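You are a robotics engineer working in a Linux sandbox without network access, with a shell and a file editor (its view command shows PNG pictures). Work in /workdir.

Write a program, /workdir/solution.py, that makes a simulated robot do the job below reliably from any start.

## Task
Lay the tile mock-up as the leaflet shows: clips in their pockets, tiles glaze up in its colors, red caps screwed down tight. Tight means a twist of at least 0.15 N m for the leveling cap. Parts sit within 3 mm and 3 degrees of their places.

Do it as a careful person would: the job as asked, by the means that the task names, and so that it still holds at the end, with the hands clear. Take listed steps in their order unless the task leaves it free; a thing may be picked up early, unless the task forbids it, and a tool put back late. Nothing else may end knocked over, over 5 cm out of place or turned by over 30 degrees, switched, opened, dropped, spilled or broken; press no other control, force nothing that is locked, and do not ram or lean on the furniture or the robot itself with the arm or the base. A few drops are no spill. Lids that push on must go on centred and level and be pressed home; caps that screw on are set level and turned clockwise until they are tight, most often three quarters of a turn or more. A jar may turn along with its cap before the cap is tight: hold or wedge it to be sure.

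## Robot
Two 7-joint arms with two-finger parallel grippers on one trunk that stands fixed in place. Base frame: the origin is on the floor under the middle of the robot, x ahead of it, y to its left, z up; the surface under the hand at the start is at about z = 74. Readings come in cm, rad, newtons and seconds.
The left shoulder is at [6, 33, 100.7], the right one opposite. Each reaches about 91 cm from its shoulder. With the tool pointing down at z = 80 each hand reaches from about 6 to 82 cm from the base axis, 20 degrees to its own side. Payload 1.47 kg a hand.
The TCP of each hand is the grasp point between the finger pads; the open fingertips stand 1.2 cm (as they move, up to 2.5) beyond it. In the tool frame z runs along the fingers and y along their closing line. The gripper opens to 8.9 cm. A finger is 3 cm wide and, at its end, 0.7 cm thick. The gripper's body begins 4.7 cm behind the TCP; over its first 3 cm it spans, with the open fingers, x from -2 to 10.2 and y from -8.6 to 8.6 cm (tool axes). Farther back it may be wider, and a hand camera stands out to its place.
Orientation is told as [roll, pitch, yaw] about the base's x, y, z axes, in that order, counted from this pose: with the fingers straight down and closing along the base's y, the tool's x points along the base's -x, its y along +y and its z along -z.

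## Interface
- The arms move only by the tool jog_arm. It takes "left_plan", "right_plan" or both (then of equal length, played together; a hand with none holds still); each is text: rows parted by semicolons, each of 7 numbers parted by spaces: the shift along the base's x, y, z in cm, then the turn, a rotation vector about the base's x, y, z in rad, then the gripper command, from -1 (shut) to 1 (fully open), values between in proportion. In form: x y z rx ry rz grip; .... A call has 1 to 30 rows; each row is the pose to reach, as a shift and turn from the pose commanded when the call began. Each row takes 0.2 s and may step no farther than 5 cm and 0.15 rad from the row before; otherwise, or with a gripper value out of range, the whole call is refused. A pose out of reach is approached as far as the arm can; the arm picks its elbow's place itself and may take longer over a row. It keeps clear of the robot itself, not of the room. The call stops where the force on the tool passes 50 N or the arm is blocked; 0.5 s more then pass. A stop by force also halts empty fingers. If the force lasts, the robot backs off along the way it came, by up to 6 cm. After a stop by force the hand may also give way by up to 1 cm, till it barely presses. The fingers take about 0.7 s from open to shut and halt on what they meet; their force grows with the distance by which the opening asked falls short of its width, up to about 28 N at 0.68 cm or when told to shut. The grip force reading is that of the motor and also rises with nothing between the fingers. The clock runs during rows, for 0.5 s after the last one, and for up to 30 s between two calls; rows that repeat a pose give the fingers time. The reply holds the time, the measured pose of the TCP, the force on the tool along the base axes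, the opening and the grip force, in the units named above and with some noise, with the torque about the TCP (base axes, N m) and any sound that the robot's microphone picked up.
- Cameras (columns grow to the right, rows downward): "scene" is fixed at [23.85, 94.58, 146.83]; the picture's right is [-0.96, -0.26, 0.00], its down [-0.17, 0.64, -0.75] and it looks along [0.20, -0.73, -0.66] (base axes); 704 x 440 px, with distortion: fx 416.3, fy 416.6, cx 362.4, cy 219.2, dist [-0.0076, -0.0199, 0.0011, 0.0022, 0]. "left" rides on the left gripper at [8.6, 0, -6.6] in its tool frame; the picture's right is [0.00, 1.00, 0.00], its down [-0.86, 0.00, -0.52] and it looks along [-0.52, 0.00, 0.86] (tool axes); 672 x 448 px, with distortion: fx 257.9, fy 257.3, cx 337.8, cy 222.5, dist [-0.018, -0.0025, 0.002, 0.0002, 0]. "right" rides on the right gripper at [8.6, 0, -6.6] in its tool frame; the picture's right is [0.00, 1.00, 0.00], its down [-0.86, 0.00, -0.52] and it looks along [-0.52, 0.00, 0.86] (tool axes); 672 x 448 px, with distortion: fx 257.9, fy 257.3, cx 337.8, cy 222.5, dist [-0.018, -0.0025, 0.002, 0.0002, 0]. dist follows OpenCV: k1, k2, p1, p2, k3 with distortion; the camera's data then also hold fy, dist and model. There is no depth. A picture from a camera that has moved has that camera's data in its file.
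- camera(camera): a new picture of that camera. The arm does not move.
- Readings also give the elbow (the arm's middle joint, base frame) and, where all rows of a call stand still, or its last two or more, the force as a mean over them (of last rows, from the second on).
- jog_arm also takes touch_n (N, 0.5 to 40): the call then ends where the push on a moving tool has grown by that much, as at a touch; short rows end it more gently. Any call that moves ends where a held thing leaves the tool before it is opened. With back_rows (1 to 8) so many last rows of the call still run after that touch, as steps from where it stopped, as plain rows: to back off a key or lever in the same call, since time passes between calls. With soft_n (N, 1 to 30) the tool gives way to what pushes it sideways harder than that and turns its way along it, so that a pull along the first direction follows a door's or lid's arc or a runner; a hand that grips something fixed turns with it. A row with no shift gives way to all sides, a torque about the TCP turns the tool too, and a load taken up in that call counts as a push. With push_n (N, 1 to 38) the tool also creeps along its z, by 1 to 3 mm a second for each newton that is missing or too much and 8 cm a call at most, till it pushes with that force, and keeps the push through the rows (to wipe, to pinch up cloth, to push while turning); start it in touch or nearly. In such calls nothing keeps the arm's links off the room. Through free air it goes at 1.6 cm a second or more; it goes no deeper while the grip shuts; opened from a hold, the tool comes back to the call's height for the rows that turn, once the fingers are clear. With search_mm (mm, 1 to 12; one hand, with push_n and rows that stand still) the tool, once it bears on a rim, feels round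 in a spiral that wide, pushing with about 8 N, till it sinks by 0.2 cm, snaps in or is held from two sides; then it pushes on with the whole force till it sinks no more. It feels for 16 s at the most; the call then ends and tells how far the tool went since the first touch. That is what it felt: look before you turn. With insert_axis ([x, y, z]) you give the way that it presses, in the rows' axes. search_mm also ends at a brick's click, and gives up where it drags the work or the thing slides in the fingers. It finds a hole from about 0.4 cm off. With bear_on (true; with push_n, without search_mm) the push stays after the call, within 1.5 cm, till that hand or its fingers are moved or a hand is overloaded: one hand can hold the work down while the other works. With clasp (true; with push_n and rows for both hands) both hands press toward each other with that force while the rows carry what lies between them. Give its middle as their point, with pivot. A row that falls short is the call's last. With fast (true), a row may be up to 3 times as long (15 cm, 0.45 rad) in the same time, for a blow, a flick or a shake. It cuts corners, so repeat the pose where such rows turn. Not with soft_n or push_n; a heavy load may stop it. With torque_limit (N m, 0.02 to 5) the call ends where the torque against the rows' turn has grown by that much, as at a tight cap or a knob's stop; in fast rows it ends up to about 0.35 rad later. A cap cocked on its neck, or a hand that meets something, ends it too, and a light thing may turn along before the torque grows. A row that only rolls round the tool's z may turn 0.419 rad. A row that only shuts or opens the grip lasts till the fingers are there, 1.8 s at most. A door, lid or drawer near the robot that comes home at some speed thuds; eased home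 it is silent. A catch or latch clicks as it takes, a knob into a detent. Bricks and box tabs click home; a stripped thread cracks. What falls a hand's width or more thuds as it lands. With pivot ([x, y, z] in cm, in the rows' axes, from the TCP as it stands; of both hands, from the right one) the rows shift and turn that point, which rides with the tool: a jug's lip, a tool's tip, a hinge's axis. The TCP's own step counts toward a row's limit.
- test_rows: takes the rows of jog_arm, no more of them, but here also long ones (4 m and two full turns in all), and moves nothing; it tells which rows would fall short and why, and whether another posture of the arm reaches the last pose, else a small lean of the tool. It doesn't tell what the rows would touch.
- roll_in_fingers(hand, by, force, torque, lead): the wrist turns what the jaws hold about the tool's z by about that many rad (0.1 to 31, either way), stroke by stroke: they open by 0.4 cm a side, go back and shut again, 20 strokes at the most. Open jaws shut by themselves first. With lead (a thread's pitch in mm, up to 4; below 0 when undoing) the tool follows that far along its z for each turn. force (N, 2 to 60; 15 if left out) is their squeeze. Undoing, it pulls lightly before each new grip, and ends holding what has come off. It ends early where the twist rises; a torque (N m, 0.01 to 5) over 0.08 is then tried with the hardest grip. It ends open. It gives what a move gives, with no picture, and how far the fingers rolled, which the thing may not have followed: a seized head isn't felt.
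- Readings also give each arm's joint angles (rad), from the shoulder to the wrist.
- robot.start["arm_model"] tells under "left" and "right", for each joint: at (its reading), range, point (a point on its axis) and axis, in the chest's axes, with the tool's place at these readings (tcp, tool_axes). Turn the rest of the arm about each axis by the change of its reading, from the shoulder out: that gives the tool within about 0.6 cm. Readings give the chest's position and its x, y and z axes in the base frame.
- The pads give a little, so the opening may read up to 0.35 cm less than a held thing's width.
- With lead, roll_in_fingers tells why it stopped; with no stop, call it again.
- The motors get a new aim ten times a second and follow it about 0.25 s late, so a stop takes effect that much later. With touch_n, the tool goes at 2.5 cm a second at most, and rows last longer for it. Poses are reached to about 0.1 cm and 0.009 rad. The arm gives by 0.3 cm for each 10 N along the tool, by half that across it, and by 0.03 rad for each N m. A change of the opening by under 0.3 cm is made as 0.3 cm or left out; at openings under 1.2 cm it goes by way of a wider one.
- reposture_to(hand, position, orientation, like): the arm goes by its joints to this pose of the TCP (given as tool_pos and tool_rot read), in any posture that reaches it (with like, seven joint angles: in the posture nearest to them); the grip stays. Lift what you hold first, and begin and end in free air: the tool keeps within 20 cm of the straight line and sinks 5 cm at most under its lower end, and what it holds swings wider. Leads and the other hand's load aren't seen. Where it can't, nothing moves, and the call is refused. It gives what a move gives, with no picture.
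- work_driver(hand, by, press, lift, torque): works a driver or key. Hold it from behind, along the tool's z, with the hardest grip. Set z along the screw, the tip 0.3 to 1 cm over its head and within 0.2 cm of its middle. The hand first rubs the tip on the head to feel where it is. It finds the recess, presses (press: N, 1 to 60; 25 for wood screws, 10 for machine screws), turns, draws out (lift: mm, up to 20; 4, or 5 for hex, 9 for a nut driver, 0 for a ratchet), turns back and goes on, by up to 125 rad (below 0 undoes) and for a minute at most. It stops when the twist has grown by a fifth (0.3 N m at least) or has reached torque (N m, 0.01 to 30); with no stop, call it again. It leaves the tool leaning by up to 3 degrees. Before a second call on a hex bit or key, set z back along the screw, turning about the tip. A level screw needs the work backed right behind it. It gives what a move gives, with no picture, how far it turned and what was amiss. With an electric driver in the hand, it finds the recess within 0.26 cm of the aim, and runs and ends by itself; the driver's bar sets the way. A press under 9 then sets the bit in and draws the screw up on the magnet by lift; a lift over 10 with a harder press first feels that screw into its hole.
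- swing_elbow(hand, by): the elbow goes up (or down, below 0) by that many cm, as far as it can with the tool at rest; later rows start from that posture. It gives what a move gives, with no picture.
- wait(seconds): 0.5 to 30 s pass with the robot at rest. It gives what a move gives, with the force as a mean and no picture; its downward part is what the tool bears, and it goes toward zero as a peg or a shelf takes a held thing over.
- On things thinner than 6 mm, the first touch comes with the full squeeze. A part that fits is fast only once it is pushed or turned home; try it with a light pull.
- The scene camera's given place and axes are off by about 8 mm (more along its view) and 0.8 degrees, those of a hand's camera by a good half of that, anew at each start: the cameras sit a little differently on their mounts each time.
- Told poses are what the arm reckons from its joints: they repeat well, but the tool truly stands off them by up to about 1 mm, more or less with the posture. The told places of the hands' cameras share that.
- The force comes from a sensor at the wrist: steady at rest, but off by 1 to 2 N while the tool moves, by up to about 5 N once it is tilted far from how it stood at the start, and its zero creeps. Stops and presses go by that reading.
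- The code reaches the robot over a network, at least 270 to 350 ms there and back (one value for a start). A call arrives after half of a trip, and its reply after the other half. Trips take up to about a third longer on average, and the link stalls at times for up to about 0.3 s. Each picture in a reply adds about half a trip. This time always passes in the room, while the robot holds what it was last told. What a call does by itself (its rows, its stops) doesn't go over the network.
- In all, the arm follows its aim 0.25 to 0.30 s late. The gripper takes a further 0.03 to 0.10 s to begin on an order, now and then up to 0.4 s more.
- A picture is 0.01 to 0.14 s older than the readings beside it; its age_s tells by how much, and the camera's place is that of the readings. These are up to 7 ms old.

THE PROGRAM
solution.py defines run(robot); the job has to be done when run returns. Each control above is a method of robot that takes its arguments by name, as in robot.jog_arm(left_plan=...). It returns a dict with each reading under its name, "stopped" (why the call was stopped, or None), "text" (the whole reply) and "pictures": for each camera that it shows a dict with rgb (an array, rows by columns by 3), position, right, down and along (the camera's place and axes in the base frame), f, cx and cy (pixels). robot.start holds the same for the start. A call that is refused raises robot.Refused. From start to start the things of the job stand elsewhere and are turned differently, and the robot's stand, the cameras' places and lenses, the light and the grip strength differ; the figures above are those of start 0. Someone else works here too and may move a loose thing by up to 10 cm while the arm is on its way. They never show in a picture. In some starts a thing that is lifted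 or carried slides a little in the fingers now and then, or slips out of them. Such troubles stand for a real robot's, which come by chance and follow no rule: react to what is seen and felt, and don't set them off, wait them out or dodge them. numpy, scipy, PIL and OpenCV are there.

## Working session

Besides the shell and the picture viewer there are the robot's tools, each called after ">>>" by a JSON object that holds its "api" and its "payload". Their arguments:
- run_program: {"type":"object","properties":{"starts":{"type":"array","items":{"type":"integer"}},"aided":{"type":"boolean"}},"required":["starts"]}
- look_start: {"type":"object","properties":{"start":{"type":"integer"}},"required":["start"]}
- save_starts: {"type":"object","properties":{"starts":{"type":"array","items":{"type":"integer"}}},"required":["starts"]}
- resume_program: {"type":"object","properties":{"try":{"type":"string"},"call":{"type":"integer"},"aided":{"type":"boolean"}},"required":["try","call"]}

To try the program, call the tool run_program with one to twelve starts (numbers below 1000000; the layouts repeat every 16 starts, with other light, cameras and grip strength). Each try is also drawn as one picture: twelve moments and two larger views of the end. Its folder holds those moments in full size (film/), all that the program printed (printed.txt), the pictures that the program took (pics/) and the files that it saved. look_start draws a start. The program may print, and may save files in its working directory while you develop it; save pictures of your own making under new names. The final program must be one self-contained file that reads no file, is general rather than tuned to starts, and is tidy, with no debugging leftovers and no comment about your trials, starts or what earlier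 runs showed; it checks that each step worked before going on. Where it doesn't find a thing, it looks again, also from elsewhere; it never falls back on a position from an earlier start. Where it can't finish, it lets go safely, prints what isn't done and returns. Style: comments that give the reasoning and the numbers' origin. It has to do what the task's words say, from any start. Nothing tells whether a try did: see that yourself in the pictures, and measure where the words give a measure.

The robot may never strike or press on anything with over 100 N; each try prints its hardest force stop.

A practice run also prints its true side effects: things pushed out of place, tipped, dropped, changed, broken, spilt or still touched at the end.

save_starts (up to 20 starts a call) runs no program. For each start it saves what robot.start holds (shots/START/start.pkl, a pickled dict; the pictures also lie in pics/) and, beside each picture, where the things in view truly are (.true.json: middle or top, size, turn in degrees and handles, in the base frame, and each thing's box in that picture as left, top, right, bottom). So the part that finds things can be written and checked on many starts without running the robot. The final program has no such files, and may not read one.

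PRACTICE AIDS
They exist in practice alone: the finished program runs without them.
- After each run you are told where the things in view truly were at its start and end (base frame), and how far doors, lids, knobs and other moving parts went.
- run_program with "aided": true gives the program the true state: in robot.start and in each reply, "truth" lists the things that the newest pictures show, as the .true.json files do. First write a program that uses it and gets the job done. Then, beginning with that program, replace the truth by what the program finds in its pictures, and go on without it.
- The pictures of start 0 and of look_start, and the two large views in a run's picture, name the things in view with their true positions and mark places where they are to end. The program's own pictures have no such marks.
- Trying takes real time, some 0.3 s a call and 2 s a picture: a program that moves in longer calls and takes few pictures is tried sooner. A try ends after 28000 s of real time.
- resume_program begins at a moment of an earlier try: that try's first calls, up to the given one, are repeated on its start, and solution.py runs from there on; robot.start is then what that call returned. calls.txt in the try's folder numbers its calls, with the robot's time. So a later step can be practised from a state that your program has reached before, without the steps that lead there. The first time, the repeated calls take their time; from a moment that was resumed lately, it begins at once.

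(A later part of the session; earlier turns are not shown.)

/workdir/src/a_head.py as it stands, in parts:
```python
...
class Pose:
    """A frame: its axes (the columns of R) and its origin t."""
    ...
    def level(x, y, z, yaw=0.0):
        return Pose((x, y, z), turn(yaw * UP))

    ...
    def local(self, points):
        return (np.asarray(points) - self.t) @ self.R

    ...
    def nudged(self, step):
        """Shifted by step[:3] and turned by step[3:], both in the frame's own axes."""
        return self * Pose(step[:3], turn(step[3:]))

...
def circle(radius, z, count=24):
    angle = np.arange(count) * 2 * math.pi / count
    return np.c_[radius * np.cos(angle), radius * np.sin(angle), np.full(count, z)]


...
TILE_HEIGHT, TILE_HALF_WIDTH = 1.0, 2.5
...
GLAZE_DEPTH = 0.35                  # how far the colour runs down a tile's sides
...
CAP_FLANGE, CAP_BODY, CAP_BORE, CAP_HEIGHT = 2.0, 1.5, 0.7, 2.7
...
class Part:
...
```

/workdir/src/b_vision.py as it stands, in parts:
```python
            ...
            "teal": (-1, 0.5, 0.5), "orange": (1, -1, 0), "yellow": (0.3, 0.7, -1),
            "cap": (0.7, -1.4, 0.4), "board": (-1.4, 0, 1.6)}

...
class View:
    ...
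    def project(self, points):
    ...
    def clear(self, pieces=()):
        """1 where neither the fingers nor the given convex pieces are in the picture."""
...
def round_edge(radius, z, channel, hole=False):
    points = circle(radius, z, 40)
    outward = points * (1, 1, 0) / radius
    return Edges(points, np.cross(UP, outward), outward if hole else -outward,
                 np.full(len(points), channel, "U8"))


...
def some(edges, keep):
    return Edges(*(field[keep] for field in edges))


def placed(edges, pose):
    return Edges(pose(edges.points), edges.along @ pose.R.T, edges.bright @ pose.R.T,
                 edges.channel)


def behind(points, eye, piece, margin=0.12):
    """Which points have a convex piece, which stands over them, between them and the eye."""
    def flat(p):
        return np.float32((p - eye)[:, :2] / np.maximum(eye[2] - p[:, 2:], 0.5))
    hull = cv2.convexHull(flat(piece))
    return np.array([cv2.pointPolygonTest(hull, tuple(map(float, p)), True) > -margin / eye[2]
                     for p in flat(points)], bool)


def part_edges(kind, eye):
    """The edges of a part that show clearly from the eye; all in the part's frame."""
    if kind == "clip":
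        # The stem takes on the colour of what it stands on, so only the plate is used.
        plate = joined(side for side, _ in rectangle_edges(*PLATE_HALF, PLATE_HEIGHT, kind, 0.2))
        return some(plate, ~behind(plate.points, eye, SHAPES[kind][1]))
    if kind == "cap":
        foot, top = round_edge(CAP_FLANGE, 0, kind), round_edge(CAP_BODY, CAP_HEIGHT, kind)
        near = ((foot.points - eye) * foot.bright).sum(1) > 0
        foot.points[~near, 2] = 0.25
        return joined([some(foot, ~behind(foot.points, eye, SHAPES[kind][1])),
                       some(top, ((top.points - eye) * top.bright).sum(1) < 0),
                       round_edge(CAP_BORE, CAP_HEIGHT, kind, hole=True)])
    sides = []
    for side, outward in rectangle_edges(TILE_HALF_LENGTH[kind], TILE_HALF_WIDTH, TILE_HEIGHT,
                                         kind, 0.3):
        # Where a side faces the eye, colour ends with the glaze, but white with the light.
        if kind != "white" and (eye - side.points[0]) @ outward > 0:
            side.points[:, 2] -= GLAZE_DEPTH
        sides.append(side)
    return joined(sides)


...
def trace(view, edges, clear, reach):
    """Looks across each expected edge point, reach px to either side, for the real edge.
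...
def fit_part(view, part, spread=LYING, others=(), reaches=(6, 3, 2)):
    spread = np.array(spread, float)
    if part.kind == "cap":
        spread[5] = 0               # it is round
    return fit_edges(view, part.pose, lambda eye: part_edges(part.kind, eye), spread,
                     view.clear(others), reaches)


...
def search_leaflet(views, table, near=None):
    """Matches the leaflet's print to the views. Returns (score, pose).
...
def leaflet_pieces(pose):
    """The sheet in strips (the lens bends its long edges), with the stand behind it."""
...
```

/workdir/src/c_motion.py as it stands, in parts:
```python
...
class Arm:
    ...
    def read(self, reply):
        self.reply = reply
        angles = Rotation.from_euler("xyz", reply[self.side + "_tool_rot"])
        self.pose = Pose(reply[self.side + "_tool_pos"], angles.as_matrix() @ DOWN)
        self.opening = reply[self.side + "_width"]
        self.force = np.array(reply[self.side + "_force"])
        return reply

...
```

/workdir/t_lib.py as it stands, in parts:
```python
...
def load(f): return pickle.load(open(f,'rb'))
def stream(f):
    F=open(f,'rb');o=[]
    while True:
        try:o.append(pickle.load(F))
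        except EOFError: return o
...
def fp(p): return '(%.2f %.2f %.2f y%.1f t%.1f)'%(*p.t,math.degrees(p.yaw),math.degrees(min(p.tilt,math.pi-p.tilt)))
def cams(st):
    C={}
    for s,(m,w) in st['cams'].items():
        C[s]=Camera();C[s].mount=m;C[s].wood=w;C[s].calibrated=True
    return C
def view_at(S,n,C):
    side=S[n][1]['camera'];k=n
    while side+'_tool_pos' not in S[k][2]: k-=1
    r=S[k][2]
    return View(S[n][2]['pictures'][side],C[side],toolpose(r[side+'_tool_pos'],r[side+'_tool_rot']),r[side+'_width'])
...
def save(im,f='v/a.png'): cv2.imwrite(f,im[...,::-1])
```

```bash
cd /workdir
cat > t_zoom.py <<'E'
from t_lib import *
def zoom(v,parts,c,half=60,scale=6):
    px=v.project(np.array([c]))[0];x0,y0=np.int32(px-half)
    im=cv2.resize(np.uint8(np.pad(v.rgb,((200,200),(200,200),(0,0)))[y0+200:y0+200+2*half,x0+200:x0+200+2*half]),None,fx=scale,fy=scale,interpolation=cv2.INTER_CUBIC)
    im=np.uint8(255*(im/255.)**.7)
    for p in parts:
        e=placed(part_edges(p.kind,p.pose.local(v.pose.t)),p.pose)
        for q in v.project(e.points): cv2.circle(im,tuple(np.int32(np.round(((q-(x0,y0)+.5)*scale-.5)*4))),6,(0,255,0),-1,shift=2)
    return im
if __name__=='__main__':
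  C=cams(load('v/st6.pkl'));S10=stream('runs/010_start6/rec.pkl');S=stream('runs/011_start6/rec.pkl');S12=stream('runs/012_start6/rec.pkl')
  cap=Part('cap',Pose.level(57.05,-20.85,74.02,0))
  ims=[zoom(view_at(S10,2,C),[cap],cap.pose((0,0,1.3)),50),zoom(view_at(S10,6,C),[cap],cap.pose((0,0,1.3)),75,4),zoom(view_at(S,46,C),[cap],cap.pose((0,0,1.3)),50)]
  c2=Part('cap',Pose.level(42.3,-30.05,74.02,0))
  ims+=[zoom(view_at(S10,6,C),[c2],c2.pose((0,0,1.3)),50),zoom(view_at(S,50,C),[cap],cap.pose((0,0,1.3)),75,4)]
  c3=Part('cap',Pose.level(65.58,3.1,76.44,0));ims.append(zoom(view_at(S12,12,C),[c3],c3.pose((0,0,1.3)),75,4))
  save(np.vstack([np.hstack(ims[:3]),np.hstack(ims[3:])]))
E
python3 t_zoom.py
```

```text
(no output)
```

View /workdir/v/a.png

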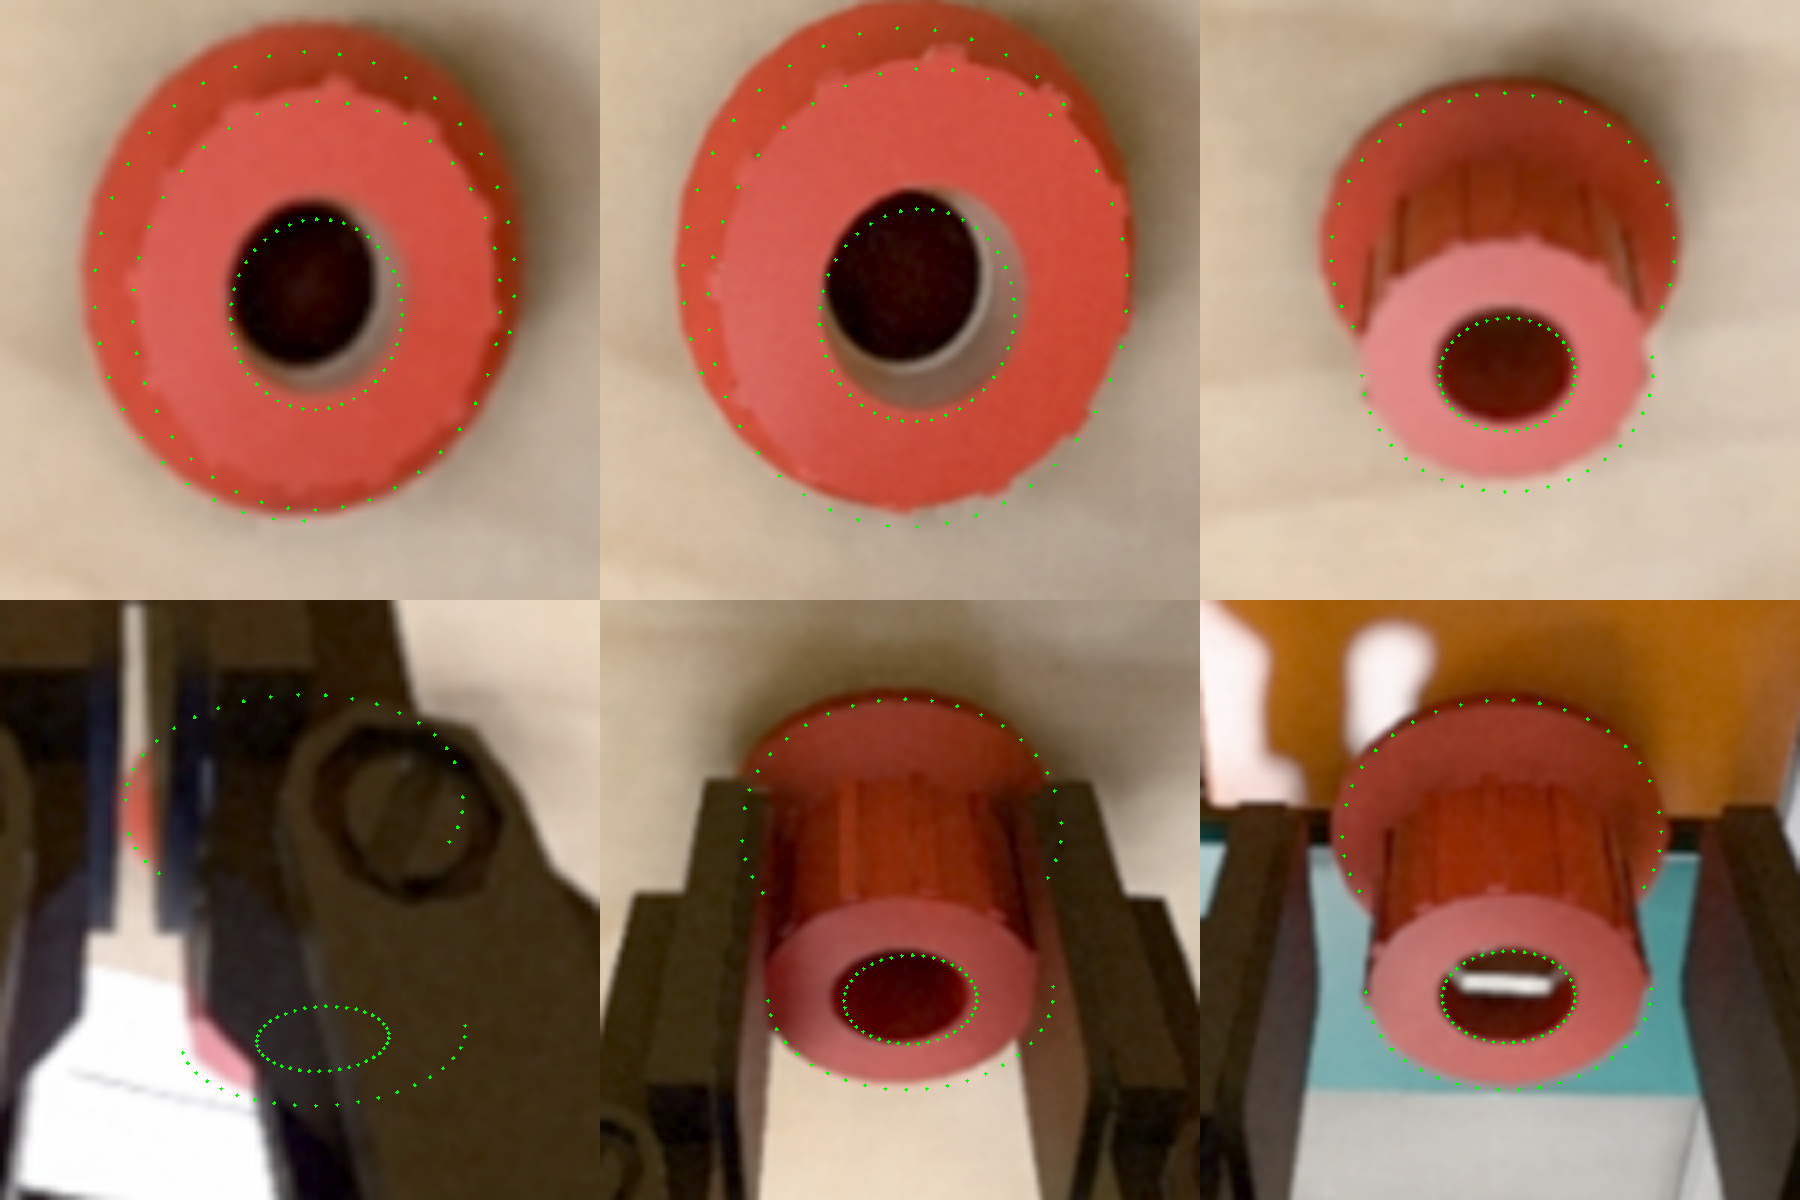

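```bash
cd /workdir && cat > t_shape.py <<'E'
import t_lib
from t_lib import *
from t_zoom import zoom
C=cams(load('v/st6.pkl'));S10=stream('runs/010_start6/rec.pkl');S=stream('runs/011_start6/rec.pkl');S12=stream('runs/012_start6/rec.pkl');S8=stream('runs/008_start6/rec.pkl')
G=t_lib.__dict__
def fitshape(obs,names,setter,x0,spread=(.5,.5,0,0,0,.1)):
    # obs: (view,part,spread); each its own pose
    p=np.array(x0,float)
    for it in range(5):
        setter(p);rows=[];res=[]
        for v,part in obs:
            f=fit_part(v,part,spread);part.pose=f.pose
            eye=f.pose.local(v.pose.t);e=part_edges(part.kind,eye)
            px,ac,iv,fo=trace(v,placed(e,f.pose),v.clear(),3)
            r=((v.project(f.pose(e.points))-px)*ac).sum(1)[fo]
            Jp=np.stack([(((v.project(f.pose.nudged(1e-4*s)(e.points))-px)*ac).sum(1)[fo]-r)/1e-4 for s in np.eye(6)[[0,1] if part.kind=='cap' else [0,1,5]]],1)
            J=[]
            for k in range(len(p)):
                q=p.copy();q[k]+=1e-6;setter(q);e2=part_edges(part.kind,eye);J.append((((v.project(f.pose(e2.points))-px)*ac).sum(1)[fo]-r)/1e-6)
            setter(p);J=np.array(J).T;w=1/(1+(r/1.0)**2)
            J,Jp,r=J*w[:,None],Jp*w[:,None],r*w
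            Q=np.eye(len(r))-Jp@np.linalg.pinv(Jp);rows.append(Q@J);res.append(Q@r)
            if it==4: print('  ',part.kind,fp(f.pose),'%.2f'%f.share,f.count,'rms %.2f'%r.std())
        A=np.vstack(rows);r=np.concatenate(res);cov=np.linalg.inv(A.T@A+np.eye(len(p))*4);p-=cov@(A.T@r)
    setter(p);print(dict(zip(names,p.round(3))),np.sqrt(np.diag(cov)).round(3))
P=lambda k,x,y,z=74.02,a=0:Part(k,Pose.level(x,y,z,math.radians(a)))
def setcap(p): G.update(CAP_FLANGE=p[0],CAP_BODY=p[1],CAP_BORE=p[2],CAP_HEIGHT=p[3],CAP_RIM=p[4])
if __name__=='__main__':
  obs=[(view_at(S10,2,C),P('cap',57.2,-20.8)),(view_at(S10,6,C),P('cap',57.2,-20.8)),(view_at(S,46,C),P('cap',57.2,-20.8)),(view_at(S,50,C),P('cap',57.2,-20.8)),(view_at(S12,12,C),P('cap',65.6,3.1,76.43)),(view_at(S12,14,C),P('cap',65.6,3.1,76.43)),(view_at(S8,32,C),P('cap',42.3,-30.0)),(view_at(S8,32,C),P('cap',45.9,-36.9)),(view_at(S8,34,C),P('cap',45.9,-36.9))]
  fitshape(obs,'flange body bore h rim'.split(),setcap,(2.1,1.45,.7,2.7,.25))
  def settile(p): G.update(TILE_HALF_WIDTH=2.5+p[0],TILE_HEIGHT=p[2],GLAZE_DEPTH=p[3]);G['TILE_HALF_LENGTH'].update(white=7.5+p[1],teal=7.5+p[1],orange=3.625+p[1],yellow=3.625+p[1])
  for obs in ([(view_at(S,n,C),P('teal',49.5,37.74,a=176)) for n in(24,28)]+[(view_at(S,43,C),P('teal',62.6,6.85,75.42,91))]+[(view_at(S8,n,C),P('teal',49.35,47.35,a=12)) for n in(39,41,43)]+[(view_at(S,24,C),P('teal',49.5,47.4,a=12))],
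     [(view_at(S,n,C),P('orange',61.8,-36.1,a=149)) for n in(2,6)]+[(view_at(S10,n,C),P('yellow',47.7,-14.3,a=16)) for n in(2,6,22,26)]+[(view_at(S,21,C),P('orange',68.35,3.1,75.42,91))],
     [(view_at(S8,n,C),P('white',66.4,41.4,a=-.5)) for n in(39,43,45)]+[(view_at(S8,41,C),P('white',48.8,58.9,a=21))]):
    fitshape(obs,'dw dl h glaze'.split(),settile,(0,0,1,.35))
    if obs[0][1].kind=='teal': ims=[zoom(v,[p],p.pose(q),30,10) for v,p in obs[:3] for q in((7.5,2.5,1),(-7.5,-2.5,1))]
  save(np.vstack([np.hstack(ims[:3]),np.hstack(ims[3:])]))
E
sed -i 's/foot.points\[~near, 2\] = 0.25/foot.points[~near, 2] = CAP_RIM/' src/b_vision.py; sed -i 's/^CAP_FLANGE, CAP_BODY, CAP_BORE, CAP_HEIGHT = .*/&\nCAP_RIM = 0.25/' src/a_head.py; python3 t_shape.py
```

```text
   cap (57.16 -20.79 74.02 y-0.0 t0.0) 0.72 87 rms 0.30
   cap (57.17 -20.83 74.02 y-0.0 t0.0) 0.47 48 rms 0.33
   cap (57.18 -20.82 74.02 y-0.0 t0.0) 0.59 52 rms 0.32
   cap (57.11 -20.70 74.02 y-0.0 t0.0) 0.68 44 rms 0.24
   cap (65.61 3.13 76.43 y-0.0 t0.0) 0.80 69 rms 0.33
   cap (65.59 3.12 76.43 y-0.0 t0.0) 0.73 62 rms 0.31
   cap (42.30 -29.96 74.02 y-0.0 t0.0) 0.76 74 rms 0.27
   cap (45.91 -36.88 74.02 y-0.0 t0.0) 0.86 84 rms 0.27
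   cap (45.86 -36.88 74.02 y-0.0 t0.0) 0.91 80 rms 0.30
{'flange': np.float64(2.073), 'body': np.float64(1.482), 'bore': np.float64(0.684), 'h': np.float64(2.677), 'rim': np.float64(0.34)} [0.01  0.007 0.005 0.017 0.056]
   teal (49.56 37.73 74.02 y176.0 t0.0) 1.00 126 rms 0.20
   teal (49.58 37.71 74.02 y176.1 t0.0) 1.00 98 rms 0.18
   teal (62.54 6.79 75.42 y91.7 t0.0) 0.99 125 rms 0.19
   teal (49.35 47.25 74.02 y12.2 t0.0) 1.00 86 rms 0.14
   teal (49.36 47.40 74.02 y12.3 t0.0) 1.00 126 rms 0.08
   teal (49.20 47.18 74.02 y12.1 t0.0) 1.00 126 rms 0.12
   teal (49.44 47.34 74.02 y12.4 t0.0) 0.99 97 rms 0.18
{'dw': np.float64(-0.031), 'dl': np.float64(-0.049), 'h': np.float64(0.967), 'glaze': np.float64(0.144)} [0.007 0.016 0.025 0.026]Traceback (most recent call last):
  File "/workdir/t_shape.py", line 35, in <module>
    fitshape(obs,'dw dl h glaze'.split(),settile,(0,0,1,.35))
    ~~~~~~~~^^^^^^^^^^^^^^^^^^^^^^^^^^^^^^^^^^^^^^^^^^^^^^^^^
  File "/workdir/t_shape.py", line 19, in fitshape
    q=p.copy();q[k]+=1e-6;setter(q);e2=part_edges(part.kind,eye);J.append((((v.project(f.pose(e2.points))-px)*ac).sum(1)[fo]-r)/1e-6)
                                                                             ~~~~~~~~~~~~~~~~~~~~~~~~~~~~^~~
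ValueError: operands could not be broadcast together with shapes (76,2) (74,2) 
```

View /workdir/v/a.png

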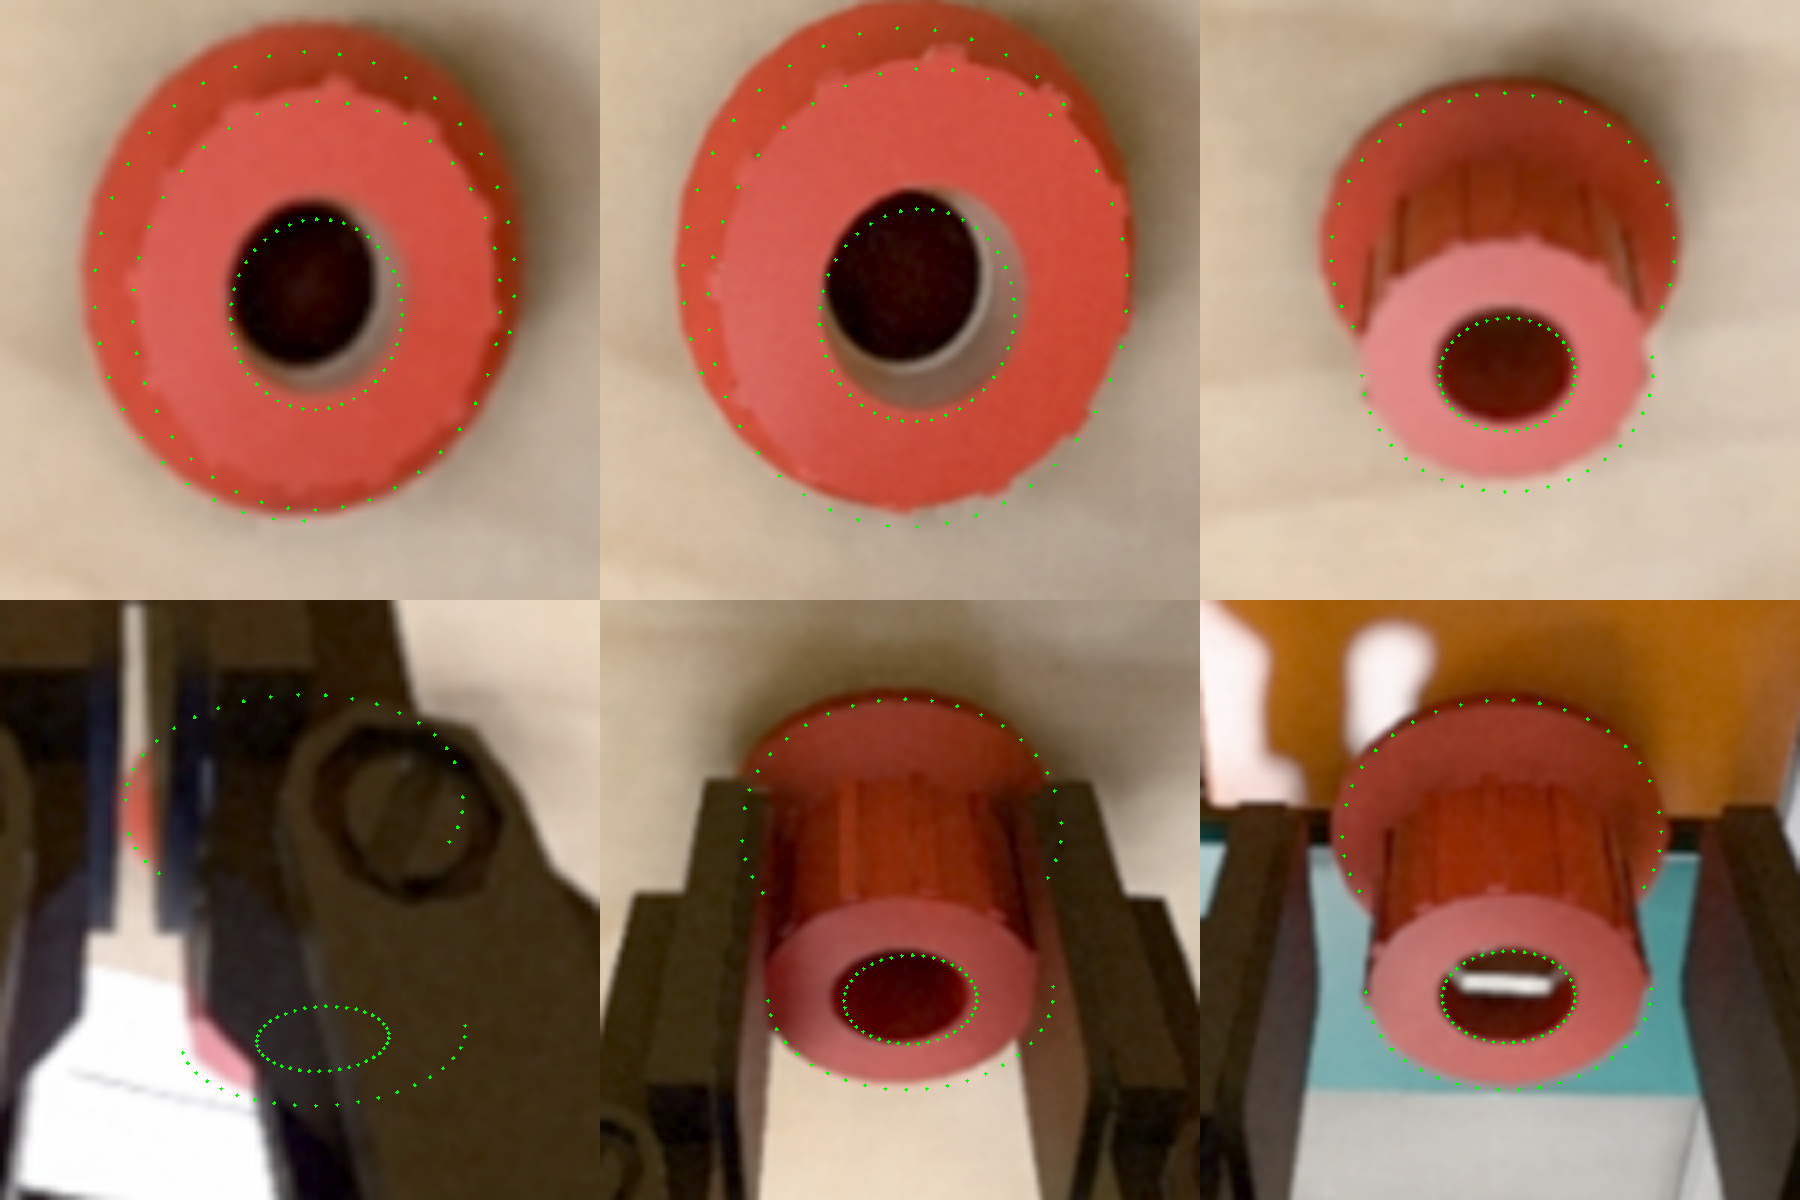

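```bash
cd /workdir && python3 - <<'E'
import re
s=open('src/b_vision.py').read()
s=s.replace('''"cap": (0.7, -1.4, 0.4), "board"''','''"cap": (0.7, -1.4, 0.4), "bore": (1, 0, 0), "board"''')
s=s.replace('''                       some(top, ((top.points - eye) * top.bright).sum(1) < 0),
                       round_edge(CAP_BORE, CAP_HEIGHT, kind, hole=True)])''','''                       some(top, ~behind(top.points, eye, circle(CAP_FLANGE, 0))),
                       round_edge(CAP_BORE, CAP_HEIGHT, "bore", hole=True)])''')
s=s.replace('"""Which points have a convex piece, which stands over them, between them and the eye."""','"""Which points lie within a convex piece\'s outline, as seen from the eye."""')
open('src/b_vision.py','w').write(s)
s=open('t_shape.py').read().replace('(0,0,1,.35)','(-.03,-.03,1,.2)').replace('(2.1,1.45,.7,2.7,.25)','(2.07,1.48,.69,2.7,.3)')
open('t_shape.py','w').write(s)
E
python3 t_shape.py
```

```text
   cap (57.16 -20.78 74.02 y-0.0 t0.0) 0.96 77 rms 0.19
   cap (57.16 -20.84 74.02 y-0.0 t0.0) 0.94 66 rms 0.25
   cap (57.17 -20.82 74.02 y-0.0 t0.0) 0.99 88 rms 0.16
   cap (57.13 -20.73 74.02 y-0.0 t0.0) 0.97 66 rms 0.16
   cap (65.62 3.12 76.43 y-0.0 t0.0) 0.89 85 rms 0.22
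   cap (65.60 3.12 76.43 y-0.0 t0.0) 0.88 82 rms 0.22
   cap (42.34 -29.99 74.02 y-0.0 t0.0) 1.00 74 rms 0.20
   cap (45.91 -36.84 74.02 y-0.0 t0.0) 1.00 75 rms 0.22
   cap (45.85 -36.92 74.02 y-0.0 t0.0) 1.00 88 rms 0.25
{'flange': np.float64(2.072), 'body': np.float64(1.448), 'bore': np.float64(0.719), 'h': np.float64(2.72), 'rim': np.float64(0.368)} [0.01  0.008 0.003 0.016 0.055]
   teal (49.56 37.73 74.02 y176.0 t0.0) 1.00 126 rms 0.20
   teal (49.58 37.71 74.02 y176.0 t0.0) 1.00 98 rms 0.17
   teal (62.54 6.79 75.42 y91.7 t0.0) 0.98 124 rms 0.20
   teal (49.35 47.25 74.02 y12.2 t0.0) 1.00 86 rms 0.15
   teal (49.36 47.40 74.02 y12.3 t0.0) 1.00 126 rms 0.09
   teal (49.20 47.18 74.02 y12.1 t0.0) 1.00 126 rms 0.11
   teal (49.44 47.34 74.02 y12.4 t0.0) 0.99 97 rms 0.18
{'dw': np.float64(-0.031), 'dl': np.float64(-0.049), 'h': np.float64(0.967), 'glaze': np.float64(0.139)} [0.007 0.016 0.025 0.026]
   orange (61.85 -36.06 74.02 y149.4 t0.0) 1.00 74 rms 0.12
   orange (61.85 -36.10 74.02 y149.2 t0.0) 0.88 42 rms 0.30
   yellow (47.75 -14.21 74.02 y16.7 t0.0) 0.78 58 rms 0.18
   yellow (47.75 -14.32 74.02 y16.0 t0.0) 0.93 69 rms 0.22
   yellow (47.80 -14.22 74.02 y16.2 t0.0) 0.97 72 rms 0.20
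   yellow (47.91 -14.17 74.02 y16.0 t0.0) 0.97 72 rms 0.21
   orange (68.37 3.11 75.42 y91.5 t0.0) 0.96 71 rms 0.28
{'dw': np.float64(-0.02), 'dl': np.float64(-0.015), 'h': np.float64(0.995), 'glaze': np.float64(0.105)} [0.013 0.019 0.079 0.056]
   white (66.39 41.46 74.02 y-0.3 t0.0) 0.99 125 rms 0.20
   white (66.25 41.44 74.02 y-0.3 t0.0) 1.00 126 rms 0.08
   white (66.43 41.36 74.02 y-0.4 t0.0) 1.00 108 rms 0.21
   white (48.76 59.04 74.02 y21.0 t0.0) 1.00 126 rms 0.08
{'dw': np.float64(-0.006), 'dl': np.float64(0.009), 'h': np.float64(0.855), 'glaze': np.float64(0.2)} [0.029 0.086 0.343 0.5  ]
```

```bash
cd /workdir && cat > t_leaf.py <<'E'
from t_lib import *
run='runs/008_start6'
S=stream(run+'/rec.pkl');st=load(run+'/state.pkl');C=cams(st);leaf=Pose(*st['leaf'])
V=[view_at(S,n,C) for s,n in st['V']]
for v in V:
    sc,p=search_leaflet([v],74,leaf);print('%.2f'%sc,fp(p))
sc,p=search_leaflet([V[4],V[7],V[0]],74,leaf);print(sc,fp(p),fp(leaf))
ims=[]
for k in (0,3,4,7):
    v=V[k];im=np.uint8(v.rgb).copy()
    for pose,col in((leaf,(255,0,255)),(p,(0,255,0))):
        m=np.uint8(1-v.clear(leaflet_pieces(pose)));cs,_=cv2.findContours(m,cv2.RETR_LIST,cv2.CHAIN_APPROX_NONE);cv2.drawContours(im,cs,-1,col,1)
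    ims.append(im)
save(np.vstack([np.hstack(ims[:2]),np.hstack(ims[2:])]))
E
python3 t_leaf.py
```

```text
0.29 (81.00 18.65 74.00 y-0.4 t0.0)
0.00 (78.00 18.65 74.00 y-12.6 t0.0)
0.17 (81.45 18.65 74.00 y1.1 t0.0)
0.19 (79.90 18.90 74.00 y-0.6 t0.0)
0.39 (79.45 18.65 74.00 y-6.9 t0.0)
0.00 (78.00 18.65 74.00 y-12.6 t0.0)
0.33 (79.30 19.55 74.00 y-5.4 t0.0)
0.39 (79.35 18.65 74.00 y-5.7 t0.0)
0.3241190596130216 (79.50 18.65 74.00 y-6.4 t0.0) (80.50 21.15 74.00 y-4.0 t0.0)
```

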